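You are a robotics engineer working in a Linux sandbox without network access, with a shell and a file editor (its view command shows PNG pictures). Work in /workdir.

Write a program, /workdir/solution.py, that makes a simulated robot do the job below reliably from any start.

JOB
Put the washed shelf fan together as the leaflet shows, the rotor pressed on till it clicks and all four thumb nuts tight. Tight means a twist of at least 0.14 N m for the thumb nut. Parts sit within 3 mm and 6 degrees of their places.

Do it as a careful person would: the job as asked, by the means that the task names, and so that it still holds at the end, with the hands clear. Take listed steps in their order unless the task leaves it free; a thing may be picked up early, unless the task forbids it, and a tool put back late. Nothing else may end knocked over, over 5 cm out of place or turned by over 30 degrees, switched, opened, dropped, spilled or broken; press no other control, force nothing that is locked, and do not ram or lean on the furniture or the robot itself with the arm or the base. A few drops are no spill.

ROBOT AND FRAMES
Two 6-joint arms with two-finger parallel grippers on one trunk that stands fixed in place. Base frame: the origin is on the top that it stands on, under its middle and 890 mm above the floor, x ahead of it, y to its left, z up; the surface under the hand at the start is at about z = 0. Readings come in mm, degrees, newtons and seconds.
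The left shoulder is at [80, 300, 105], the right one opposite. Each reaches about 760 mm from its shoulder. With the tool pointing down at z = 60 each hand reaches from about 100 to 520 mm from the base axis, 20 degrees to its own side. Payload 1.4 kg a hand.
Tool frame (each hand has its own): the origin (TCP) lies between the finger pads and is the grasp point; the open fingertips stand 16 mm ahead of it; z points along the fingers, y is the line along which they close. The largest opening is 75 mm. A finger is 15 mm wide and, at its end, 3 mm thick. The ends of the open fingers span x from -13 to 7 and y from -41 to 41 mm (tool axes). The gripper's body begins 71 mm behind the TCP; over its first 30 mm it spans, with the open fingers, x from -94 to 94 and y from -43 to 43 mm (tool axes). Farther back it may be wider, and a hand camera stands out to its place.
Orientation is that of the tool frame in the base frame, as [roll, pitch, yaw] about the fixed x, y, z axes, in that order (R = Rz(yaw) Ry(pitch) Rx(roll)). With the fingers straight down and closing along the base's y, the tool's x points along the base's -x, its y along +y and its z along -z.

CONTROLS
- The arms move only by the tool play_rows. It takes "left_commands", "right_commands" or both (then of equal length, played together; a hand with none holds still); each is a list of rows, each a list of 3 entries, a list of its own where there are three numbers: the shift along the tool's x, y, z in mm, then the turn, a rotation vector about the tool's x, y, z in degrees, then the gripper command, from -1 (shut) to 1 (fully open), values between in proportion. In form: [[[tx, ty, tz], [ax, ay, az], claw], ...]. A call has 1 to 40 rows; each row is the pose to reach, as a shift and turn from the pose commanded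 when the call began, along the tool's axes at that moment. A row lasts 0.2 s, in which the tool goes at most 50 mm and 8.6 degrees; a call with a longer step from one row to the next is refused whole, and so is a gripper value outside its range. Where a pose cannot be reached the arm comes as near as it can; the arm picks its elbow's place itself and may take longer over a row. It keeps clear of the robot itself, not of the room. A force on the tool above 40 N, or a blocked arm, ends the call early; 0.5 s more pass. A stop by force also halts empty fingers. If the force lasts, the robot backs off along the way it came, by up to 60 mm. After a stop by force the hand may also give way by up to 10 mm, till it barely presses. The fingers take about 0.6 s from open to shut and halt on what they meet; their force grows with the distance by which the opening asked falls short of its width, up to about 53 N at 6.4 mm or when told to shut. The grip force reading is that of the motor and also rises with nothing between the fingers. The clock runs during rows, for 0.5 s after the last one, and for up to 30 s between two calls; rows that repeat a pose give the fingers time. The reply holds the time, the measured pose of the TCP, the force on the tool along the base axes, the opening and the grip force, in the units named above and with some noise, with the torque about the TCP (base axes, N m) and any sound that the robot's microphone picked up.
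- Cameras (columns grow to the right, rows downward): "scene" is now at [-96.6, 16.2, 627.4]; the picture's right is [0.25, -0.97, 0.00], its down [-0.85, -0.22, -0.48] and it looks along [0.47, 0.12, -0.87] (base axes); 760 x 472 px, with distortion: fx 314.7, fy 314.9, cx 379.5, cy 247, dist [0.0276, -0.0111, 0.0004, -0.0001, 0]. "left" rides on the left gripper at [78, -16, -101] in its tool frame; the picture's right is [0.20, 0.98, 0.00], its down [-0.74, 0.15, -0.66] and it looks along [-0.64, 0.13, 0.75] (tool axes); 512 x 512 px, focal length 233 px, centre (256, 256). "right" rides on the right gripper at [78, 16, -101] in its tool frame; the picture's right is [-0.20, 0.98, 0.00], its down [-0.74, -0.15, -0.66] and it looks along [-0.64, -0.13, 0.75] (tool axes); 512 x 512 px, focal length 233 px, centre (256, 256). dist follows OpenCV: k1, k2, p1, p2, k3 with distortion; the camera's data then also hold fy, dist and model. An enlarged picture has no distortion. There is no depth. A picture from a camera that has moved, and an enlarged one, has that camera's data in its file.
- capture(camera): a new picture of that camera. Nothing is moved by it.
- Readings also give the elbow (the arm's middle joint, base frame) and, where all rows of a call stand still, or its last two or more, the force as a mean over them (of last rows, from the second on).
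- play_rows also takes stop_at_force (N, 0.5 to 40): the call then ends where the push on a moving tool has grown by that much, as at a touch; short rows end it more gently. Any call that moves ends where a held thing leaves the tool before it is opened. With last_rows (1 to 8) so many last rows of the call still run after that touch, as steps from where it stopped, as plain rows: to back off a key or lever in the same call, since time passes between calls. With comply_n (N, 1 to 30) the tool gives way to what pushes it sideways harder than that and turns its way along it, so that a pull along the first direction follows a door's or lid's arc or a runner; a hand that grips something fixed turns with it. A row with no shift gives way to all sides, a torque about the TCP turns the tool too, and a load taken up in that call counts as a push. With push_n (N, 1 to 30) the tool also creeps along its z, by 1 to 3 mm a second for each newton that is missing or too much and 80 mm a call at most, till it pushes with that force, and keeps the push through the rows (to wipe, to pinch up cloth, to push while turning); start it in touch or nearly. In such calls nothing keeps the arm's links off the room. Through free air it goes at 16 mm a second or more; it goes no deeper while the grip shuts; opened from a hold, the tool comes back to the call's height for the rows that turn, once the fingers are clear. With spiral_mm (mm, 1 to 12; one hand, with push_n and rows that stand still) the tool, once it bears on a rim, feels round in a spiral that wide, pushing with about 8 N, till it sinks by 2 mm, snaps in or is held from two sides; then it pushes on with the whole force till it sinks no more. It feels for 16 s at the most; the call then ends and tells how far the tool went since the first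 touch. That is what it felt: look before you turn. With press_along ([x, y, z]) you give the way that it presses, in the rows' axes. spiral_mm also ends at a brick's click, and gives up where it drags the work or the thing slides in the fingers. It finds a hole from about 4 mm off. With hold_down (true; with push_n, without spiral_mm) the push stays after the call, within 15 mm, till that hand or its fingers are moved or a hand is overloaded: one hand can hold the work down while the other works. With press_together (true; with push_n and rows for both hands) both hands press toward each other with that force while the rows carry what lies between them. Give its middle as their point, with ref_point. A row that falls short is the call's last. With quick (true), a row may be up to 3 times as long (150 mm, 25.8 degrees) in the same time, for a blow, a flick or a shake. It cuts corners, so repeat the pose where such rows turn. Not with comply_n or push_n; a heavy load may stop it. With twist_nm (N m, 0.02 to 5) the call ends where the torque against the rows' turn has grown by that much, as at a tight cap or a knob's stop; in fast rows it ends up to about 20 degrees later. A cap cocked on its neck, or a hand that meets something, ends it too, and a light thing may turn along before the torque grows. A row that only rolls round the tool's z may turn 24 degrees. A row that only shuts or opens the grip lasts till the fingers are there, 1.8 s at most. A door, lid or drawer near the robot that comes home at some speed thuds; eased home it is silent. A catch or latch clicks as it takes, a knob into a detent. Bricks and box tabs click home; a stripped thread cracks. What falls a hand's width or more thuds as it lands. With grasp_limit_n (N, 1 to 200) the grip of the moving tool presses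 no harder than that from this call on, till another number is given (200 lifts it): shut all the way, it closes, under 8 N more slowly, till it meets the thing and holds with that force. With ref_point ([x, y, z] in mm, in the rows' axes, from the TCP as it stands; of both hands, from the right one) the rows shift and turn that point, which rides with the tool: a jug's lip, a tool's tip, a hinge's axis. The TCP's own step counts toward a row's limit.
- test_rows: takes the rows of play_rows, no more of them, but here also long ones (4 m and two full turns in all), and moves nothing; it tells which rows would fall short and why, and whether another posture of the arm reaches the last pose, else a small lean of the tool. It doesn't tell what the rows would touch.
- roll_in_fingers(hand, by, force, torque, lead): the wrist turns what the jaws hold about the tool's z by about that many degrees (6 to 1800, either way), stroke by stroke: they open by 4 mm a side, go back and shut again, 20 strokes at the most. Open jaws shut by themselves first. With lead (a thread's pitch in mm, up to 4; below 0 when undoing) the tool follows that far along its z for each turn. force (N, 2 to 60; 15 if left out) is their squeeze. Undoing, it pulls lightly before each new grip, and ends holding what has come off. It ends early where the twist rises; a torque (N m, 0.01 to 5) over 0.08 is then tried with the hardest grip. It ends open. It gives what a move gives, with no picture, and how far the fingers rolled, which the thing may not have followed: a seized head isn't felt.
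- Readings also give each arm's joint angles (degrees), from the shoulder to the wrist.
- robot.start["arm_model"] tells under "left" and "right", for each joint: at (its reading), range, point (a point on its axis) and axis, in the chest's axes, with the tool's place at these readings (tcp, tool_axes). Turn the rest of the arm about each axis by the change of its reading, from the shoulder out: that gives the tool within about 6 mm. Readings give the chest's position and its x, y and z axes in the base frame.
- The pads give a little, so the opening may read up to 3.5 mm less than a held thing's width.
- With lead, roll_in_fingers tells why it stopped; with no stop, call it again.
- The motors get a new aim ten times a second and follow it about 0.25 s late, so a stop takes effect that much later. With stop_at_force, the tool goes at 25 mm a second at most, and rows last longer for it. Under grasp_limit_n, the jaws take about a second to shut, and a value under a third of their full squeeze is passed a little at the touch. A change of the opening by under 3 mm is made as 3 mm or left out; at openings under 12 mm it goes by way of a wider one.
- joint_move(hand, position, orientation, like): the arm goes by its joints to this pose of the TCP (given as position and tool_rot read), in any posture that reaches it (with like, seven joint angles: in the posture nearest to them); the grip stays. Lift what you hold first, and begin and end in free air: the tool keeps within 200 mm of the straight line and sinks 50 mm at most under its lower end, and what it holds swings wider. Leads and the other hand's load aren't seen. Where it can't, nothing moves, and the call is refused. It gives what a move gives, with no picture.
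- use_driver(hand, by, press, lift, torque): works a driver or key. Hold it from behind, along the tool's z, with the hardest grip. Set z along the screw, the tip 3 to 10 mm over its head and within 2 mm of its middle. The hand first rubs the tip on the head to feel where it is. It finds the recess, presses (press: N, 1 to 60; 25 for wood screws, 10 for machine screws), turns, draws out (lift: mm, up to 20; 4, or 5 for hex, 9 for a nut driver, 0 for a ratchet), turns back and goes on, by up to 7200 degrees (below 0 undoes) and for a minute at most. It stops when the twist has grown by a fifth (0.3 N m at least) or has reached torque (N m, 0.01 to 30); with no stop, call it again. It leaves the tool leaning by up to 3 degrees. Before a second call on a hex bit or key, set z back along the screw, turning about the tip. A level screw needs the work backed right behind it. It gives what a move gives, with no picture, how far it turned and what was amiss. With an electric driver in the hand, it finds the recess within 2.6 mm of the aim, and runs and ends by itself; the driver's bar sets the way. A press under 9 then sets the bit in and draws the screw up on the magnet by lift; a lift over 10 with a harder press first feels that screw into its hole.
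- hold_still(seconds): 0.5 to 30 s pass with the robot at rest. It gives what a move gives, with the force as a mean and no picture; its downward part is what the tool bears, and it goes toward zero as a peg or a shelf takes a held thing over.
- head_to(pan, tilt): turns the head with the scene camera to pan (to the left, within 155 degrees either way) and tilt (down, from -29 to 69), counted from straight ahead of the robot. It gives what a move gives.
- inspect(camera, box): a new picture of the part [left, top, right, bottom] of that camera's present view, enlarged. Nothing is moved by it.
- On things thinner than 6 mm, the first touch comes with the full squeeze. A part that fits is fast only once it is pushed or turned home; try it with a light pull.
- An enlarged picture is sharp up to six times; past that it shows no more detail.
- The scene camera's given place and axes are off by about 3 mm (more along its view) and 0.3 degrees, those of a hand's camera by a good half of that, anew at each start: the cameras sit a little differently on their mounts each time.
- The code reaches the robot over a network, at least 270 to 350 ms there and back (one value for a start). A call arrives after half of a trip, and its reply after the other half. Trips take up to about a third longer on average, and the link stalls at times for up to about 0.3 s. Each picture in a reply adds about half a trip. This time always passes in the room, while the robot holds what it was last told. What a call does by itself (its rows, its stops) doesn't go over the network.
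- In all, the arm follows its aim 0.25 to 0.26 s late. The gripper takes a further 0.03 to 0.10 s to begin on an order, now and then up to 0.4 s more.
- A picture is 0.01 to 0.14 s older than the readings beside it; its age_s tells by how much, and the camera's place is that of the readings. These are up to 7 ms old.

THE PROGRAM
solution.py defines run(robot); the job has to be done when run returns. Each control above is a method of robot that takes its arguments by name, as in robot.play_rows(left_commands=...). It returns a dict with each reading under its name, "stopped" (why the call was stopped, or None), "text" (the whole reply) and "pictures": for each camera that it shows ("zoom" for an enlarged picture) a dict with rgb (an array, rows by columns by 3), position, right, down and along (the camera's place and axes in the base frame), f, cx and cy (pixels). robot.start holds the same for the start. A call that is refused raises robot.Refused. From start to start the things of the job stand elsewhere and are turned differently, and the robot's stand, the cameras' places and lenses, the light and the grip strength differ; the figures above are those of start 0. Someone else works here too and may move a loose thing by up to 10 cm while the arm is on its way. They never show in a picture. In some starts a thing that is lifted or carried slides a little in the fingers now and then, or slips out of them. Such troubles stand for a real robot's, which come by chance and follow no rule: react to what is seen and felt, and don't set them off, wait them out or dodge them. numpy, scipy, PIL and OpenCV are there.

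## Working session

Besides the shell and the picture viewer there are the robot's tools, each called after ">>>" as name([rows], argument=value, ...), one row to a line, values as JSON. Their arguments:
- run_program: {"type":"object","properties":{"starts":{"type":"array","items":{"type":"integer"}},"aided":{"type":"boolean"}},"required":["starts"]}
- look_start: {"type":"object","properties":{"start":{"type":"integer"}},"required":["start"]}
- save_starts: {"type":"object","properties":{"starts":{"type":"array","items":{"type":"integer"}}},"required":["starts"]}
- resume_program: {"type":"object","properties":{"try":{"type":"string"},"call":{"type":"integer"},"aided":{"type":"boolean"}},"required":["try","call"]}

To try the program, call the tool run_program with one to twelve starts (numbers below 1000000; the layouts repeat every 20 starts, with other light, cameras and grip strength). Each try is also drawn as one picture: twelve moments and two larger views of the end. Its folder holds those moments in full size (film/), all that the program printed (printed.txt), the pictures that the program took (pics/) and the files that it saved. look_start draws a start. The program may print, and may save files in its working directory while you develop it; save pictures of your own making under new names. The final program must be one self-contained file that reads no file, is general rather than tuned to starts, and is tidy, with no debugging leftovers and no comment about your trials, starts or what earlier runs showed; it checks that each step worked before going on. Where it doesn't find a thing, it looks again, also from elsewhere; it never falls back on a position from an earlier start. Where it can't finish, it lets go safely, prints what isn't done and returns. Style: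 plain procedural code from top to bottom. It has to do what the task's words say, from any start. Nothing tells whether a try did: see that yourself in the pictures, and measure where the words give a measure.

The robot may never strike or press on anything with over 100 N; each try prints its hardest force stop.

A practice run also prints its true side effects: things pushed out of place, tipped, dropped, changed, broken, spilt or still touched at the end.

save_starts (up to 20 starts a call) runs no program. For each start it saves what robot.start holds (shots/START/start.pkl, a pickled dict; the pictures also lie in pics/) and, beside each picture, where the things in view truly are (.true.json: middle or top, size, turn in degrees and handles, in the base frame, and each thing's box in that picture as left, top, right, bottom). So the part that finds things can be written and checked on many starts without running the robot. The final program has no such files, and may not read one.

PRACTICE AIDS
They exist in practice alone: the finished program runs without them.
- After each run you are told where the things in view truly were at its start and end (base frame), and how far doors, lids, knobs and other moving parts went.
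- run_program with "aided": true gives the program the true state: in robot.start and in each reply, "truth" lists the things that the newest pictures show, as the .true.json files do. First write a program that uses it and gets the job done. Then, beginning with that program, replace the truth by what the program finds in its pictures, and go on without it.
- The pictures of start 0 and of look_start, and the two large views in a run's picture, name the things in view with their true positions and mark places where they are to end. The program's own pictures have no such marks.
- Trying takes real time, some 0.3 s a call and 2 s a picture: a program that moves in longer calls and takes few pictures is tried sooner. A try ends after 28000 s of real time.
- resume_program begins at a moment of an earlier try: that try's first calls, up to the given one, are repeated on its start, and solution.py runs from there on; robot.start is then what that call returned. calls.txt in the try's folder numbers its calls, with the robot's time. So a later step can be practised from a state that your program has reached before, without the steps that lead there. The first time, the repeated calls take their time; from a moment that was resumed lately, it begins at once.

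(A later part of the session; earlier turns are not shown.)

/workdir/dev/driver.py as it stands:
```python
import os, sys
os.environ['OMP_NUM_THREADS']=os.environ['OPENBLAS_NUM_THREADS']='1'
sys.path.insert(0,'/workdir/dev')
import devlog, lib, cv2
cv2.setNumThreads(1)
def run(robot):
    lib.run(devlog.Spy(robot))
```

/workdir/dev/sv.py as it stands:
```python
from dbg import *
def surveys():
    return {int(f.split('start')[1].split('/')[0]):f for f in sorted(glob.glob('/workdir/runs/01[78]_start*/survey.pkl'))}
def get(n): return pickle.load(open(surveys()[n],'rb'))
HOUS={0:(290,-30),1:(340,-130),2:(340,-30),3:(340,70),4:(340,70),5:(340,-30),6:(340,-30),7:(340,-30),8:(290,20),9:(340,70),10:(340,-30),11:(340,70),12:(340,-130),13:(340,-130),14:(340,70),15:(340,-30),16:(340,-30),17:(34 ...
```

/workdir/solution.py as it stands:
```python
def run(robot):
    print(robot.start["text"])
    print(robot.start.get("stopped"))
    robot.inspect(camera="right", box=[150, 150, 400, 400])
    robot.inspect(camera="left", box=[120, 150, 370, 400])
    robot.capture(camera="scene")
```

```bash
cd /workdir/dev; timeout 560 python t11.py 2>&1 | grep -v "^     " | cut -c1-260; cat /tmp/t22.txt | cut -c1-200 | head -170
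```

```text
20 housing [-0.4  5.4  0.3] f 1.4/-0.5 r 2.0/-0.0 g 1.5/1.5 n 3.6/-1.0 n 1.9/-1.0 n 2.4/-1.0 missing ['nut'] 7s
21 housing [-2.1 -1.2 -0.3] f 1.8/-0.5 r 1.2/0.6 g 0.7/0.5 n 1.0/-1.0 n 1.2/-1.0 n 1.8/-1.0 n 1.3/0.0 missing [] 8s
22 housing [ 4.8 -1.3  0.2] f 1.4/-0.5 r 2.2/-0.0 g 3.0/0.5 n 3.3/-1.0 n 1.5/-1.0 n 1.3/-1.0 n 1.7/0.0 missing [] 8s
23 housing [ 4.6  3.2 -0.1] f 4.3/-1.7 r 3.0/-0.0 g 3.8/0.5 n 4.3/-1.0 n 4.0/-1.0 n 3.1/-1.0 missing ['nut'] 8s
24 housing [-2.4  1.5  0.3] f 1.4/-0.5 r 2.1/-0.1 g 1.9/0.5 n 0.7/-1.0 n 0.5/-1.0 n 0.8/-1.0 n 0.8/-1.0 missing [] 8s
25 housing [-4.   8.2  0.2] f 1.0/-0.5 r 0.4/-0.0 g 0.6/0.5 n 1.7/-1.0 n 1.6/-1.0 n 0.6/-1.0 n 0.9/-1.0 missing [] 9s
26 housing [-0.9  6.1  0. ] f 0.7/-0.5 r 1.0/-0.0 g 0.5/0.5 n 0.3/-1.0 n 1.0/-1.0 n 1.2/-1.0 n 0.6/0.0 missing [] 8s
27 housing [ 5.5 -1.5  0.4] f 2.6/-0.5 r 3.3/-0.0 g 4.5/0.5 n 2.8/-1.0 n 2.2/-1.0 n 2.8/-1.0 n 0.6/-1.0 missing [] 7s
28 housing [-0.8  2.9  0.1] f 1.0/0.1 r 0.6/-0.0 g 1.9/0.5 n 0.9/-1.0 n 0.7/-1.0 n 0.7/-1.0 n 0.7/-1.0 missing [] 8s
29 housing [ 2.5 -2.8 -0.2] f 2.4/-0.5 r 1.8/-0.0 g 2.4/0.5 n 3.3/-1.0 n 2.5/-1.0 n 1.9/-1.0 n 1.9/-1.0 missing [] 8s
30 housing [3.8 1.5 0.1] f 1.0/-0.5 r 1.0/-1.1 g 1.1/0.5 n 2.7/-1.0 n 0.4/-1.0 n 0.8/-1.0 n 0.9/-1.0 missing [] 7s
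31 housing [ 7.5 -1.  -0.2] f 4.3/-0.5 r 3.1/-0.0 g 3.2/0.5 n 5.8/-1.0 n 2.2/-1.0 n 2.6/-1.0 n 3.4/0.0 missing [] 8s
32 housing [ 0.8 -0.2 -0.1] f 1.1/-0.5 r 0.7/-0.0 g 1.1/0.5 n 0.4/-1.0 n 0.7/-1.0 n 1.0/-1.0 n 1.9/0.0 missing [] 7s
33 housing [2.  0.3 0. ] f 0.4/-0.5 r 0.7/-0.0 g 0.3/1.5 n 0.2/-1.0 n 0.3/-1.0 n 0.5/-1.0 n 0.5/-1.0 missing [] 8s
34 housing [-1.4 -0.  -0.2] f 0.9/-0.5 r 0.5/-0.0 g 0.7/0.5 n 1.4/-1.0 n 1.5/-1.0 n 1.7/-1.0 n 1.0/-1.0 missing [] 7s
35 housing [-3.2 -1.1 -0. ] f 0.1/-0.5 r 0.1/-0.0 g 0.7/0.5 n 0.5/-1.0 n 0.7/-1.0 n 0.7/-1.0 n 0.8/-1.0 missing [] 7s
36 housing [-2.6  1.5  0.1] f 1.5/-0.5 r 1.8/-0.0 g 1.2/0.5 n 1.3/-1.0 n 1.9/0.0 n 1.4/-1.0 n 1.1/-1.0 missing [] 7s
37 housing [3.4 1.8 0.1] f 1.1/-0.5 r 1.0/-0.0 g 1.6/0.5 n 0.6/-1.0 n 0.6/-1.0 n 0.4/-1.0 n 1.6/0.0 missing [] 7s
38 housing [3.1 0.7 0.1] f 0.3/-0.4 r 1.7/-0.1 g 1.2/0.5 n 0.8/-1.0 n 0.4/-1.0 n 0.6/-1.0 n 0.7/-1.0 missing [] 8s
39 housing [0.6 4.5 0.3] f 1.3/-0.5 r 1.1/-0.0 g 1.3/0.5 n 0.4/-1.0 n 0.2/-1.0 n 0.3/-1.0 n 1.0/-1.0 missing [] 7s
0
   rotor  l0.9(163,166|1)l6 | work r 0 1
   filter  r1.7(210,-205|0)l0 | work r 0 1
   guard  r0.1(140,-18|2)l7 | work r 6 1
   nut  l0.5(444,225|0)l12 | work r 0 41
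   nut  l0.2(319,157|0)l6 | work l 6 41
   nut  l0.2(418,116|1)l6 | work l 0 41
   nut  r2.1(378,35|1)l7 | work r 0 41
1
   rotor  l3.1(325,133|14)l20 | work r 0 1
   filter  r1.3(216,-383|0)l6 | work r 0 1
   guard  r0.1(420,-312|0)l6 | work r 0 1
   nut  r0.0(195,-78|1)l1 | work r 0 41
   nut  r1.1(462,-38|0)l12 | work r 6 41
   nut  l1.4(492,82|0)l12 | work r 0 41
   nut  r23.9(171,8|90)l0>l0 [3s] r5.5(217,69|90)l48>l30 [2s] r0.1(208,-0|0)l6 | work r 0 41
2
   rotor  l0.8(295,223|1)l13 | work r 0 1
   filter  r1.5(226,-199|0)l6 | work r 6 1
   guard  r0.2(427,-212|1)l7 | work r 6 1
   nut  r0.1(210,68|0)l0 | work r 0 41
   nut  l0.6(402,160|0)l12 | work l 6 41
   nut  l1.6(541,181|0)l12 | work l 0 41
   nut  l26.0(424,260|180)l36>l48 [3s] l5.2(251,102|90)l36>l48 [2s] r0.3(214,-32|0)l6 | work r 6 41
3
   rotor  l0.1(185,81|0)l6 | work l 0 1
   filter  l0.4(177,-146|14)l15 | work l 0 1
   guard  r1.4(419,-150|1)l19 | work l 6 1
   nut  l0.1(358,285|0)l6 | work l 0 41
   nut  l0.3(297,311|0)l6 | work l 6 41
   nut  l0.6(451,60|1)l7 | work l 0 41
   nut  l2.4(197,204|0)l12 | work l 6 41
4
   rotor  l2.1(170,186|14)l14 | work l 0 1
   filter  l0.5(192,-131|0)l6 | work l 0 1
   guard  r1.3(421,-108|0)l18 | work l 6 1
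   nut  l0.1(405,191|1)l5 | work l 0 41
   nut  l0.1(356,190|0)l6 | work l 0 41
   nut  l0.0(201,71|0)l0 | work l 0 41
   nut  l0.6(455,121|0)l12 | work l 6 41
5
   rotor  r0.2(185,117|0)l6 | work r 0 1
      path room -5.0 at 3 15 joint 5.1 right pt [ 116.74 -279.92   91.04] [ 33.52 -28.94 130.67  74.41  85.7  -49.75]
   filter  r2.5(184,-227|0)l6 | work r 6 1
   guard  r0.2(387,-252|0)l6 | work r 6 1
   nut  r0.4(237,-4|0)l0 | work r 0 41
   nut  l0.5(397,237|0)l12 | work l 6 41
   nut  l0.1(447,183|1)l5 | work l 0 41
   nut  r1.7(447,10|0)l18 | work r 6 41
6
   rotor  l1.3(188,171|1)l6 | work r 0 1
   filter  r1.5(244,-224|0)l6 | work r 6 1
   guard  r0.3(414,-169|0)l6 | work r 6 1
   nut  r0.1(221,-43|0)l0 | work r 0 41
   nut  l0.5(371,92|0)l12 | work l 6 41
   nut  r0.4(254,56|1)l6 | work l 0 41
   nut  l27.1(564,168|90)l12>l6 [2s] l6.3(443,176|90)l48>l30 [2s] r0.5(244,105|0)l6 | work r 6 41
7
   rotor  l0.8(284,194|0)l12 | work r 0 1
   filter  r1.8(218,-203|1)l5 | work r 6 1
   guard  r0.3(389,-247|1)l7 | work r 6 1
   nut  l0.8(434,150|1)l12 | work r 0 41
   nut  r1.7(480,-82|0)l18 | work l 6 41
   nut  l0.8(197,156|0)l6 | work l 0 41
   nut  r4.0(259,-2|1)l37>l36 [3s] r0.3(215,32|0)l6 | work r 6 41
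8
   rotor  r0.1(152,70|0)l6 | work l 0 1
   filter  l0.3(129,-117|11)l11 | work l 0 1
   guard  r0.3(371,-157|0)l6 | work l 6 1
   nut  l0.1(395,241|1)l6 | work r 0 41
   nut  l0.3(423,45|1)l6 | work l 0 41
   nut  l0.1(263,221|1)l1 | work l 0 41
   nut  l2.7(179,209|1)l11 | work r 6 41
9
   rotor  l0.3(203,138|0)l0 | work l 0 1
   filter  l0.3(204,-113|1)l7 | work l 0 1
   guard  r1.3(383,-144|1)l19 | work l 6 1
   nut  l0.1(386,305|0)l6 | work l 0 41
   nut  l0.1(380,186|0)l6 | work l 6 41
   nut  l0.0(300,263|0)l0 | work l 0 41
   nut  l1.8(461,5|1)l18 | work l 6 41
10
   rotor  r0.3(179,136|16)l18 | work r 0 1
   filter  r1.6(247,-246|0)l6 | work r 6 1
   guard  r0.3(425,-208|0)l6 | work r 6 1
   nut  r0.6(250,-65|0)l0 | work r 0 41
   nut  l0.6(302,92|0)l12 | work l 6 41
   nut  l0.2(483,231|0)l6 | work l 0 41
   nut  l2.8(380,72|1)l24 | work r 6 41
11
   rotor  l0.1(307,267|1)l7 | work l 0 1
   filter  l0.3(185,-128|2)l7 | work l 0 1
   guard  r1.3(350,-128|1)l19 | work l 6 1
   nut  l0.1(458,325|1)l6 | work l 0 41
   nut  l0.4(254,172|0)l6 | work l 6 41
   nut  l0.2(196,137|0)l0 | work l 0 41
   nut  l27.0(152,-2|180)l30>l48 [3s] r4.9(212,-57|90)l36>l48 [2s] l0.6(216,5|0)l12 | work l 6 41
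12
   rotor  r0.4(237,103|0)l6 | work r 0 1
   filter  r1.6(211,-379|0)l0 | work r 0 1
   guard  r0.1(401,-363|0)l6 | work r 0 1
   nut  r0.0(202,-59|0)l0 | work r 0 41
   nut  r0.3(200,-9|0)l6 | work r 6 41
   nut  r0.2(338,38|1)l6 | work r 0 41
   nut  l27.2(542,102|179)l48>l30 [3s] l4.5(250,67|90)l36>l48 [2s] r0.1(311,-0|0)l6 | work r 0 41
13
   rotor  r0.4(214,114|0)l6 | work r 0 1
      path room 8.9 at 3 19 joint 6.7 right pt [ 285.42 -173.21   81.63] [ 49.07 -11.12 119.75  71.28  89.95 -31.94]
   filter  r0.8(201,-160|0)l0 | work r 0 1
   guard  r0.2(410,-385|1)l5 | work r 0 1
   nut  r0.0(183,-65|0)l0 | work r 0 41
   nut  r0.3(233,-57|1)l6 | work r 6 41
   nut  r0.2(453,-156|1)l5 | work r 0 41
   nut  r0.2(365,-1|0)l6 | work r 0 41
14
   rotor  l0.8(201,207|0)l6 | work l 0 1
   filter  l1.2(217,-162|0)l12 | work l 0 1
   guard  r1.3(420,-110|0)l18 | work l 6 1
   nut  l0.1(384,296|1)l6 | work l 0 41
   nut  l0.1(451,270|0)l6 | work l 0 41
   nut  l0.2(493,277|0)l6 | work l 0 41
   nut  l2.8(414,160|0)l6 | work l 6 41
15
   rotor  l1.4(223,205|0)l6 | work r 0 1
   filter  r1.5(224,-216|0)l6 | work r 6 1
   guard  r0.2(405,-228|0)l6 | work r 6 1
   nut  r0.0(222,39|0)l0 | work r 0 41
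   nut  l0.5(362,220|1)l11 | work l 6 41
   nut  l0.1(287,94|0)l6 | work l 0 41
   nut  r0.4(235,-14|1)l6 | work r 6 41
16
   rotor  l0.8(279,196|0)l12 | work r 0 1
   filter  r1.1(232,-184|0)l6 | work r 6 1
   guard  r0.2(422,-208|0)l6 | work r 6 1
   nut  r0.0(185,64|0)l0 | work r 0 41
   nut  l1.8(248,22|1)l19 | work l 6 41
   nut  l1.1(244,-48|1)l7 | work l 0 41
   nut  l24.8(506,187|90)l12>l12 [3s] l5.5(367,158|90)l36>l48 [3s] r0.3(207,-94|0)l6 | work r 6 41
17
   rotor  l0.5(300,135|0)l12 | work r 0 1
   filter  r1.8(237,-253|0)l6 | work r 6 1
   guard  r0.3(424,-208|0)l6 | work r 6 1
   nut  r0.1(196,-89|0)l0 | work r 0 41
   nut  l0.6(198,11|0)l12 | work l 6 41
   nut  l0.1(199,59|0)l6 | work l 0 41
   nut  r24.8(152,143|179)l36>l48 [3s] l4.9(209,99|90)l36>l48 [2s] r0.3(213,-29|0)l6 | work r 6 41
18
   rotor  l3.5(290,133|14)l17 | work r 0 1
   filter  r0.4(178,-89|10)l10 | work r 0 1
   guard  r1.3(220,-331|0)l6 | work r 0 1
   nut  r0.3(461,-106|0)l6 | work r 0 41
   nut  l2.6(432,129|0)l24 | work r 6 41
   nut  l0.9(489,120|0)l12 | work r 0 41
   nut  r4.2(310,-218|0)l30>l30 [3s] r0.1(378,-259|0)l6 | work r 0 41
19
   rotor  l0.5(360,198|0)l12 | work r 0 1
   filter  r1.4(232,-205|0)l6 | work r 6 1
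   guard  r0.3(425,-205|0)l6 | work r 6 1
   nut  r0.2(251,55|0)l0 | work r 0 41
   nut  l0.5(454,230|0)l12 | work l 6 41
   nut  l0.2(427,79|0)l6 | work l 0 41
   nut  l2.7(464,127|0)l24 | work r 6 41
```

```bash
cd /workdir; cp dev/driver.py solution.py; df -h /workdir | tail -1; du -sh runs
```

```text
/dev/vda        252G  5.2G   77G   7% /
3.4G	runs
```

>>> run_program(starts=[100,101,102,104,105,107,109,111,113,114,115,119])

```text
start 100: the program ran to its end; ended at 797 s after 351 calls; force stops 0; side effects: none; picture: runs/029_start100/film.png
truly, at the start (base frame, mm): dust filter middle [212.0, -210.0, 18.0], turned -86.0 degrees; wire guard middle [143.0, -23.0, 19.0], turned 101.0 degrees; seven-vane rotor middle [167.0, 161.0, 27.0], turned 45.0 degrees; thumb nut middle [319.0, 150.0, 20.0], turned -132.0 degrees; thumb nut middle [443.0, 216.0, 20.0], turned -31.0 degrees; thumb nut middle [377.0, 29.0, 20.0], turned -171.0 degrees; thumb nut middle [417.0, 109.0, 20.0], turned -126.0 degrees; fan leaflet middle [547.0, -100.0, 133.0], turned -90.0 degrees; misting bottle trigger middle [219.0, 458.0, 184.0], turned to -0.0 degrees (shut 0.0, open 20.0); misting bottle middle [189.0, 463.0, 114.0], turned 170.0 degrees; fan housing middle [290.0, -30.0, 44.0], turned -90.0 degrees; fan work board middle [290.0, -30.0, 12.0], turned -90.0 degrees
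truly, at the end (base frame, mm): dust filter middle [291.0, -30.0, 55.0], turned -91.0 degrees; wire guard middle [291.0, -31.0, 69.0], turned 89.0 degrees; thumb nut middle [237.0, -82.0, 71.0], turned 153.0 degrees; thumb nut middle [343.0, 22.0, 71.0], turned -112.0 degrees; thumb nut middle [342.0, -83.0, 71.0], turned -179.0 degrees; thumb nut middle [238.0, 23.0, 71.0], turned 139.0 degrees; misting bottle trigger middle [219.0, 458.0, 184.0], turned to -0.0 degrees (shut 0.0, open 20.0); misting bottle middle [189.0, 463.0, 114.0], turned 170.0 degrees; fan leaflet middle [547.0, -100.0, 133.0], turned -90.0 degrees
truly, parts that move: misting bottle trigger turns from 0 (shut) to 20 (open) degrees: -0 at the start, -0 to -0 on the way, -0 at the end
Trouble with the nut: the nut isn't where it was.
The fan is put together.

start 101: the program ran to its end; ended at 898 s after 401 calls; force stops 0; side effects: none; picture: runs/029_start101/film.png
truly, at the start (base frame, mm): dust filter middle [219.0, -383.0, 18.0], turned 34.0 degrees; wire guard middle [422.0, -310.0, 20.0], turned -95.0 degrees; seven-vane rotor middle [325.0, 138.0, 25.0], turned -172.0 degrees; thumb nut middle [493.0, 85.0, 20.0], turned 104.0 degrees; thumb nut middle [196.0, -77.0, 20.0], turned -117.0 degrees; thumb nut middle [164.0, 9.0, 10.0], turned -90.0 degrees; thumb nut middle [464.0, -36.0, 20.0], turned -81.0 degrees; misting bottle trigger middle [269.0, 358.0, 184.0], turned to -0.0 degrees (shut 0.0, open 20.0); misting bottle middle [239.0, 363.0, 114.0], turned 170.0 degrees; fan housing middle [340.0, -130.0, 44.0], turned -90.0 degrees; fan work board middle [340.0, -130.0, 12.0], turned -90.0 degrees; fan leaflet middle [597.0, -200.0, 133.0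], turned -90.0 degrees
truly, at the end (base frame, mm): dust filter middle [339.0, -130.0, 55.0], turned -1.0 degrees; wire guard middle [339.0, -131.0, 69.0], turned -91.0 degrees; seven-vane rotor middle [340.0, -130.0, 32.0], turned 93.0 degrees; thumb nut middle [288.0, -77.0, 71.0], turned 12.0 degrees; thumb nut middle [287.0, -182.0, 71.0], turned 161.0 degrees; thumb nut middle [392.0, -183.0, 71.0], turned 34.0 degrees; thumb nut middle [393.0, -78.0, 71.0], turned -130.0 degrees; misting bottle trigger middle [269.0, 358.0, 184.0], turned to -0.0 degrees (shut 0.0, open 20.0); misting bottle middle [239.0, 363.0, 114.0], turned 170.0 degrees; fan housing middle [340.0, -130.0, 44.0], turned -91.0 degrees; fan leaflet middle [597.0, -200.0, 133.0], turned -90.0 degrees; fan work board middle [340.0, -130.0, 12.0], turned -90.0 degrees
truly, parts that move: misting bottle trigger turns from 0 (shut) to 20 (open) degrees: -0 at the start, -0 to -0 on the way, -0 at the end
The fan is put together.

start 102: the program ran to its end; ended at 663 s after 330 calls; force stops 0; side effects: none; picture: runs/029_start102/film.png
truly, at the start (base frame, mm): dust filter middle [224.0, -198.0, 18.0], turned 145.0 degrees; wire guard middle [422.0, -210.0, 20.0], turned -95.0 degrees; seven-vane rotor middle [294.0, 224.0, 27.0], turned 148.0 degrees; thumb nut middle [533.0, 180.0, 8.0], turned 46.0 degrees; thumb nut middle [206.0, 69.0, 20.0], turned 142.0 degrees; thumb nut middle [420.0, 260.0, 8.0], turned -15.0 degrees; thumb nut middle [397.0, 160.0, 20.0], turned -45.0 degrees; misting bottle middle [239.0, 463.0, 114.0], turned 170.0 degrees; fan leaflet middle [597.0, -100.0, 133.0], turned -90.0 degrees; fan housing middle [340.0,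 -30.0, 44.0], turned -90.0 degrees; fan work board middle [340.0, -30.0, 12.0], turned -90.0 degrees
truly, at the end (base frame, mm): dust filter middle [339.0, -31.0, 55.0], turned 179.0 degrees; wire guard middle [341.0, -30.0, 69.0], turned -91.0 degrees; seven-vane rotor middle [340.0, -30.0, 32.0], turned 117.0 degrees; thumb nut middle [533.0, 180.0, 8.0], turned 46.0 degrees; thumb nut middle [287.0, -82.0, 71.0], turned 64.0 degrees; thumb nut middle [420.0, 260.0, 8.0], turned -15.0 degrees; thumb nut middle [393.0, 22.0, 71.0], turned -137.0 degrees; misting bottle trigger middle [269.0, 458.0, 184.0], turned to -0.0 degrees (shut 0.0, open 20.0); misting bottle middle [239.0, 463.0, 114.0], turned 170.0 degrees
truly, parts that move: misting bottle trigger turns from 0 (shut) to 20 (open) degrees: -0 at the start, -0 to -0 on the way, -0 at the end
Trouble with the nut: the nut isn't down on the guard.
Trouble with the nut: the nut isn't down on the guard.
Trouble with the nut: the nut isn't down on the guard.
Trouble with the nut: the nut isn't down on the guard.
Trouble with the nut: the nut isn't down on the guard.
Trouble with the nut: the nut isn't down on the guard.
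Trouble with the nut: the nut isn't down on the guard.
Not done: nut, nut, nut.

start 104: the program ran to its end; ended at 792 s after 347 calls; force stops 0; side effects: none; picture: runs/029_start104/film.png
truly, at the start (base frame, mm): dust filter middle [194.0, -132.0, 18.0], turned -27.0 degrees; wire guard middle [422.0, -110.0, 20.0], turned -95.0 degrees; seven-vane rotor middle [171.0, 186.0, 25.0], turned -78.0 degrees; thumb nut middle [359.0, 188.0, 20.0], turned 78.0 degrees; thumb nut middle [203.0, 70.0, 20.0], turned 154.0 degrees; thumb nut middle [408.0, 189.0, 20.0], turned 16.0 degrees; thumb nut middle [457.0, 119.0, 20.0], turned -32.0 degrees; fan housing middle [340.0, 70.0, 44.0], turned -90.0 degrees; fan work board middle [340.0, 70.0, 12.0], turned -90.0 degrees; misting bottle trigger middle [269.0, 558.0, 184.0], turned to -0.0 degrees (shut 0.0, open 20.0); misting bottle middle [239.0, 563.0, 114.0], turned 170.0 degrees; fan leaflet middle [597.0, 0.0, 133.0], turned -90.0 degrees
truly, at the end (base frame, mm): dust filter middle [340.0, 70.0, 55.0], turned -1.0 degrees; wire guard middle [340.0, 70.0, 69.0], turned -91.0 degrees; thumb nut middle [393.0, 122.0, 71.0], turned 13.0 degrees; thumb nut middle [288.0, 123.0, 71.0], turned 103.0 degrees; thumb nut middle [287.0, 18.0, 71.0], turned -68.0 degrees; thumb nut middle [392.0, 17.0, 71.0], turned -107.0 degrees; misting bottle trigger middle [269.0, 558.0, 184.0], turned to -0.0 degrees (shut 0.0, open 20.0); misting bottle middle [239.0, 563.0, 114.0], turned 170.0 degrees; fan housing middle [340.0, 70.0, 44.0], turned -91.0 degrees; fan work board middle [340.0, 70.0, 12.0], turned -90.0 degrees
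truly, parts that move: misting bottle trigger turns from 0 (shut) to 20 (open) degrees: -0 at the start, -0 to -0 on the way, -0 at the end
Trouble with the nut: the nut isn't where it was.
The fan is put together.

start 105: the program ran to its end; ended at 797 s after 357 calls; force stops 0; side effects: none; picture: runs/029_start105/film.png
truly, at the start (base frame, mm): dust filter middle [187.0, -233.0, 18.0], turned -7.0 degrees; wire guard middle [391.0, -260.0, 20.0], turned 169.0 degrees; seven-vane rotor middle [191.0, 109.0, 27.0], turned 123.0 degrees; thumb nut middle [450.0, 174.0, 20.0], turned -148.0 degrees; thumb nut middle [400.0, 227.0, 20.0], turned 93.0 degrees; thumb nut middle [241.0, -12.0, 20.0], turned 74.0 degrees; thumb nut middle [450.0, 1.0, 20.0], turned 154.0 degrees; misting bottle middle [239.0, 463.0, 114.0], turned 170.0 degrees; fan leaflet middle [597.0, -100.0, 133.0], turned -90.0 degrees; fan housing middle [340.0, -30.0, 44.0], turned -90.0 degrees; fan work board middle [340.0, -30.0, 12.0], turned -90.0 degrees
truly, at the end (base frame, mm): dust filter middle [340.0, -30.0, 55.0], turned -91.0 degrees; wire guard middle [341.0, -31.0, 69.0], turned 179.0 degrees; thumb nut middle [393.0, 22.0, 71.0], turned 125.0 degrees; thumb nut middle [287.0, -82.0, 71.0], turned -10.0 degrees; thumb nut middle [288.0, 23.0, 71.0], turned -79.0 degrees; thumb nut middle [392.0, -83.0, 71.0], turned 64.0 degrees; misting bottle trigger middle [269.0, 458.0, 184.0], turned to -0.0 degrees (shut 0.0, open 20.0); misting bottle middle [239.0, 463.0, 114.0], turned 170.0 degrees
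truly, parts that move: misting bottle trigger turns from 0 (shut) to 20 (open) degrees: -0 at the start, -0 to -0 on the way, -0 at the end
The fan is put together.

start 107: the program ran to its end; ended at 842 s after 369 calls; force stops 0; side effects: none; picture: runs/029_start107/film.png
truly, at the start (base frame, mm): dust filter middle [213.0, -200.0, 18.0], turned 108.0 degrees; wire guard middle [382.0, -244.0, 20.0], turned 105.0 degrees; seven-vane rotor middle [283.0, 196.0, 27.0], turned 97.0 degrees; thumb nut middle [194.0, 157.0, 20.0], turned -5.0 degrees; thumb nut middle [254.0, 0.0, 20.0], turned 59.0 degrees; thumb nut middle [472.0, -81.0, 20.0], turned -23.0 degrees; thumb nut middle [429.0, 150.0, 20.0], turned 152.0 degrees; misting bottle middle [239.0, 463.0, 114.0], turned 170.0 degrees; fan leaflet middle [597.0, -100.0, 133.0], turned -90.0 degrees; fan housing middle [340.0, -30.0, 44.0], turned -90.0 degrees; fan work board middle [340.0, -30.0, 12.0], turned -90.0 degrees
truly, at the end (base frame, mm): dust filter middle [340.0, -31.0, 55.0], turned 89.0 degrees; wire guard middle [340.0, -31.0, 69.0], turned 179.0 degrees; seven-vane rotor middle [340.0, -30.0, 32.0], turned 81.0 degrees; thumb nut middle [393.0, 22.0, 71.0], turned -83.0 degrees; thumb nut middle [392.0, -83.0, 71.0], turned -6.0 degrees; thumb nut middle [288.0, 23.0, 71.0], turned -46.0 degrees; thumb nut middle [287.0, -82.0, 71.0], turned 51.0 degrees; misting bottle trigger middle [269.0, 458.0, 184.0], turned to -0.0 degrees (shut 0.0, open 20.0); misting bottle middle [239.0, 463.0, 114.0], turned 170.0 degrees
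truly, parts that move: misting bottle trigger turns from 0 (shut) to 20 (open) degrees: -0 at the start, -0 to -0 on the way, -0 at the end
The fan is put together.

start 109: the program ran to its end; ended at 829 s after 375 calls; force stops 0; side effects: none; picture: runs/029_start109/film.png
truly, at the start (base frame, mm): dust filter middle [204.0, -109.0, 18.0], turned 119.0 degrees; wire guard middle [383.0, -140.0, 20.0], turned -23.0 degrees; seven-vane rotor middle [204.0, 141.0, 27.0], turned -101.0 degrees; thumb nut middle [376.0, 187.0, 20.0], turned -109.0 degrees; thumb nut middle [457.0, 9.0, 20.0], turned -167.0 degrees; thumb nut middle [382.0, 305.0, 20.0], turned -47.0 degrees; thumb nut middle [297.0, 263.0, 20.0], turned 39.0 degrees; fan housing middle [340.0, 70.0, 44.0], turned -90.0 degrees; fan work board middle [340.0, 70.0, 12.0], turned -90.0 degrees; misting bottle trigger middle [269.0, 558.0, 184.0], turned to -0.0 degrees (shut 0.0, open 20.0); misting bottle middle [239.0, 563.0, 114.0], turned 170.0 degrees; fan leaflet middle [597.0, 0.0, 133.0], turned -90.0 degrees
truly, at the end (base frame, mm): dust filter middle [340.0, 69.0, 55.0], turned 179.0 degrees; wire guard middle [339.0, 70.0, 69.0], turned -1.0 degrees; thumb nut middle [393.0, 122.0, 71.0], turned -174.0 degrees; thumb nut middle [392.0, 17.0, 71.0], turned 135.0 degrees; thumb nut middle [287.0, 18.0, 71.0], turned -147.0 degrees; thumb nut middle [288.0, 123.0, 71.0], turned -49.0 degrees; misting bottle trigger middle [269.0, 558.0, 184.0], turned to -0.0 degrees (shut 0.0, open 20.0); misting bottle middle [239.0, 563.0, 114.0], turned 170.0 degrees; fan housing middle [340.0, 70.0, 44.0], turned -91.0 degrees
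truly, parts that move: misting bottle trigger turns from 0 (shut) to 20 (open) degrees: -0 at the start, -0 to -0 on the way, -0 at the end
Trouble with the guard: the guard isn't where it was.
Trouble with the guard: the guard isn't where it was.
The fan is put together.

start 111: the program ran to its end; ended at 984 s after 444 calls; force stops 0; side effects: none; picture: runs/029_start111/film.png
truly, at the start (base frame, mm): dust filter middle [181.0, -125.0, 18.0], turned 5.0 degrees; wire guard middle [344.0, -124.0, 20.0], turned 162.0 degrees; seven-vane rotor middle [301.0, 266.0, 27.0], turned 21.0 degrees; thumb nut middle [148.0, 0.0, 8.0], turned -9.0 degrees; thumb nut middle [190.0, 136.0, 20.0], turned 64.0 degrees; thumb nut middle [247.0, 171.0, 20.0], turned 21.0 degrees; thumb nut middle [447.0, 322.0, 20.0], turned 91.0 degrees; fan housing middle [340.0, 70.0, 44.0], turned -90.0 degrees; fan work board middle [340.0, 70.0, 12.0], turned -90.0 degrees; misting bottle trigger middle [269.0, 558.0, 184.0], turned to -0.0 degrees (shut 0.0, open 20.0); misting bottle middle [239.0, 563.0, 114.0], turned 170.0 degrees; fan leaflet middle [597.0, 0.0, 133.0], turned -90.0 degrees
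truly, at the end (base frame, mm): dust filter middle [339.0, 69.0, 55.0], turned 89.0 degrees; wire guard middle [340.0, 70.0, 69.0], turned 179.0 degrees; seven-vane rotor middle [340.0, 70.0, 32.0], turned -7.0 degrees; thumb nut middle [392.0, 17.0, 71.0], turned 123.0 degrees; thumb nut middle [288.0, 123.0, 71.0], turned 21.0 degrees; thumb nut middle [393.0, 122.0, 71.0], turned -65.0 degrees; thumb nut middle [287.0, 18.0, 71.0], turned -12.0 degrees; misting bottle trigger middle [269.0, 558.0, 184.0], turned to -0.0 degrees (shut 0.0, open 20.0); misting bottle middle [239.0, 563.0, 114.0], turned 170.0 degrees; fan housing middle [340.0, 70.0, 44.0], turned -91.0 degrees
truly, parts that move: misting bottle trigger turns from 0 (shut) to 20 (open) degrees: -0 at the start, -0 to -0 on the way, -0 at the end
Trouble with the nut: the hand's camera doesn't find the fan.
Trouble with the nut: the nut isn't down on the guard.
Trouble with the nut: the nut isn't where it was.
The fan is put together.

start 113: the program ran to its end; ended at 754 s after 343 calls; force stops 0; side effects: none; picture: runs/029_start113/film.png
truly, at the start (base frame, mm): dust filter middle [198.0, -160.0, 18.0], turned 81.0 degrees; wire guard middle [407.0, -385.0, 19.0], turned 5.0 degrees; seven-vane rotor middle [212.0, 114.0, 27.0], turned -115.0 degrees; thumb nut middle [181.0, -65.0, 20.0], turned 13.0 degrees; thumb nut middle [231.0, -57.0, 20.0], turned -98.0 degrees; thumb nut middle [451.0, -157.0, 20.0], turned -69.0 degrees; thumb nut middle [363.0, -1.0, 20.0], turned -67.0 degrees; misting bottle trigger middle [269.0, 358.0, 184.0], turned to -0.0 degrees (shut 0.0, open 20.0); misting bottle middle [239.0, 363.0, 114.0], turned 170.0 degrees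; fan housing middle [340.0, -130.0, 44.0], turned -90.0 degrees; fan work board middle [340.0, -130.0, 12.0], turned -90.0 degrees; fan leaflet middle [597.0, -200.0, 133.0], turned -90.0 degrees
truly, at the end (base frame, mm): dust filter middle [339.0, -130.0, 55.0], turned -1.0 degrees; wire guard middle [340.0, -130.0, 69.0], turned 89.0 degrees; thumb nut middle [287.0, -182.0, 71.0], turned -79.0 degrees; thumb nut middle [393.0, -78.0, 71.0], turned 174.0 degrees; thumb nut middle [288.0, -77.0, 71.0], turned -89.0 degrees; thumb nut middle [392.0, -183.0, 71.0], turned -151.0 degrees; misting bottle trigger middle [269.0, 358.0, 184.0], turned to -0.0 degrees (shut 0.0, open 20.0); misting bottle middle [239.0, 363.0, 114.0], turned 170.0 degrees; fan housing middle [340.0, -130.0, 44.0], turned -91.0 degrees; fan leaflet middle [598.0, -200.0, 133.0], turned -90.0 degrees; fan work board middle [340.0, -130.0, 12.0], turned -90.0 degrees
truly, parts that move: misting bottle trigger turns from 0 (shut) to 20 (open) degrees: -0 at the start, -0 to -0 on the way, -0 at the end
The fan is put together.

start 114: the program ran to its end; ended at 885 s after 406 calls; force stops 0; side effects: none; picture: runs/029_start114/film.png
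truly, at the start (base frame, mm): dust filter middle [220.0, -162.0, 18.0], turned 55.0 degrees; wire guard middle [422.0, -110.0, 20.0], turned -95.0 degrees; seven-vane rotor middle [203.0, 207.0, 27.0], turned 13.0 degrees; thumb nut middle [451.0, 270.0, 20.0], turned 58.0 degrees; thumb nut middle [414.0, 160.0, 20.0], turned -94.0 degrees; thumb nut middle [493.0, 277.0, 20.0], turned -46.0 degrees; thumb nut middle [384.0, 295.0, 20.0], turned 77.0 degrees; fan housing middle [340.0, 70.0, 44.0], turned -90.0 degrees; fan work board middle [340.0, 70.0, 12.0], turned -90.0 degrees; misting bottle trigger middle [269.0, 558.0, 184.0], turned to -0.0 degrees (shut 0.0, open 20.0); misting bottle middle [239.0, 563.0, 114.0], turned 170.0 degrees; fan leaflet middle [597.0, 0.0, 133.0], turned -90.0 degrees
truly, at the end (base frame, mm): dust filter middle [340.0, 70.0, 55.0], turned 89.0 degrees; wire guard middle [340.0, 70.0, 69.0], turned -91.0 degrees; thumb nut middle [393.0, 122.0, 71.0], turned -27.0 degrees; thumb nut middle [392.0, 17.0, 71.0], turned -157.0 degrees; thumb nut middle [288.0, 123.0, 71.0], turned -152.0 degrees; thumb nut middle [287.0, 18.0, 71.0], turned -28.0 degrees; misting bottle trigger middle [269.0, 558.0, 184.0], turned to -0.0 degrees (shut 0.0, open 20.0); misting bottle middle [239.0, 563.0, 114.0], turned 170.0 degrees; fan housing middle [340.0, 70.0, 44.0], turned -91.0 degrees
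truly, parts that move: misting bottle trigger turns from 0 (shut) to 20 (open) degrees: -0 at the start, -0 to -0 on the way, -0 at the end
Trouble with the nut: a place is out of reach.
Trouble with the nut: a place is out of reach.
Trouble with the nut: a place is out of reach.
The fan is put together.

start 115: the program ran to its end; ended at 783 s after 342 calls; force stops 0; side effects: none; picture: runs/029_start115/film.png
truly, at the start (base frame, mm): dust filter middle [228.0, -215.0, 18.0], turned -22.0 degrees; wire guard middle [408.0, -227.0, 20.0], turned -104.0 degrees; seven-vane rotor middle [227.0, 206.0, 27.0], turned -50.0 degrees; thumb nut middle [225.0, 40.0, 20.0], turned -60.0 degrees; thumb nut middle [237.0, -13.0, 20.0], turned -167.0 degrees; thumb nut middle [365.0, 221.0, 20.0], turned 145.0 degrees; thumb nut middle [290.0, 95.0, 20.0], turned -122.0 degrees; misting bottle middle [239.0, 463.0, 114.0], turned 170.0 degrees; fan leaflet middle [597.0, -100.0, 133.0], turned -90.0 degrees; fan housing middle [340.0, -30.0, 44.0], turned -90.0 degrees; fan work board middle [340.0, -30.0, 12.0], turned -90.0 degrees
truly, at the end (base frame, mm): dust filter middle [340.0, -29.0, 55.0], turned -91.0 degrees; wire guard middle [340.0, -29.0, 69.0], turned -91.0 degrees; thumb nut middle [287.0, -82.0, 71.0], turned -128.0 degrees; thumb nut middle [392.0, -83.0, 71.0], turned 58.0 degrees; thumb nut middle [393.0, 22.0, 71.0], turned 63.0 degrees; thumb nut middle [288.0, 23.0, 71.0], turned 179.0 degrees; misting bottle trigger middle [269.0, 458.0, 184.0], turned to -0.0 degrees (shut 0.0, open 20.0); misting bottle middle [239.0, 463.0, 114.0], turned 170.0 degrees; fan housing middle [340.0, -30.0, 44.0], turned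 -91.0 degrees
truly, parts that move: misting bottle trigger turns from 0 (shut) to 20 (open) degrees: -0 at the start, -0 to -0 on the way, -0 at the end
The fan is put together.

start 119: the program ran to its end; ended at 649 s after 322 calls; force stops 0; side effects: none; picture: runs/029_start119/film.png
truly, at the start (base frame, mm): dust filter middle [230.0, -209.0, 18.0], turned -127.0 degrees; wire guard middle [422.0, -210.0, 20.0], turned -95.0 degrees; seven-vane rotor middle [360.0, 194.0, 27.0], turned -20.0 degrees; thumb nut middle [426.0, 74.0, 20.0], turned 10.0 degrees; thumb nut middle [454.0, 225.0, 20.0], turned -95.0 degrees; thumb nut middle [250.0, 51.0, 20.0], turned -79.0 degrees; thumb nut middle [464.0, 122.0, 20.0], turned -168.0 degrees; misting bottle middle [239.0, 463.0, 114.0], turned 170.0 degrees; fan leaflet middle [597.0, -100.0, 133.0], turned -90.0 degrees; fan housing middle [340.0, -30.0, 44.0], turned -90.0 degrees; fan work board middle [340.0, -30.0, 12.0], turned -90.0 degrees
truly, at the end (base frame, mm): dust filter middle [340.0, -30.0, 55.0], turned -91.0 degrees; wire guard middle [341.0, -29.0, 69.0], turned -91.0 degrees; seven-vane rotor middle [340.0, -30.0, 32.0], turned -44.0 degrees; thumb nut middle [426.0, 74.0, 20.0], turned 10.0 degrees; thumb nut middle [393.0, 22.0, 71.0], turned 175.0 degrees; thumb nut middle [287.0, -82.0, 71.0], turned 162.0 degrees; thumb nut middle [464.0, 122.0, 20.0], turned -168.0 degrees; misting bottle trigger middle [269.0, 458.0, 184.0], turned to -0.0 degrees (shut 0.0, open 20.0); misting bottle middle [239.0, 463.0, 114.0], turned 170.0 degrees
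truly, parts that move: misting bottle trigger turns from 0 (shut) to 20 (open) degrees: -0 at the start, -0 to -0 on the way, -0 at the end
Trouble with the nut: the nut isn't down on the guard.
Trouble with the nut: the nut isn't between the fingers.
Trouble with the nut: the nut isn't down on the guard.
Trouble with the nut: the nut isn't down on the guard.
Trouble with the nut: the nut isn't down on the guard.
Trouble with the nut: the nut isn't down on the guard.
Trouble with the nut: the nut isn't down on the guard.
Not done: nut, nut, nut.
```

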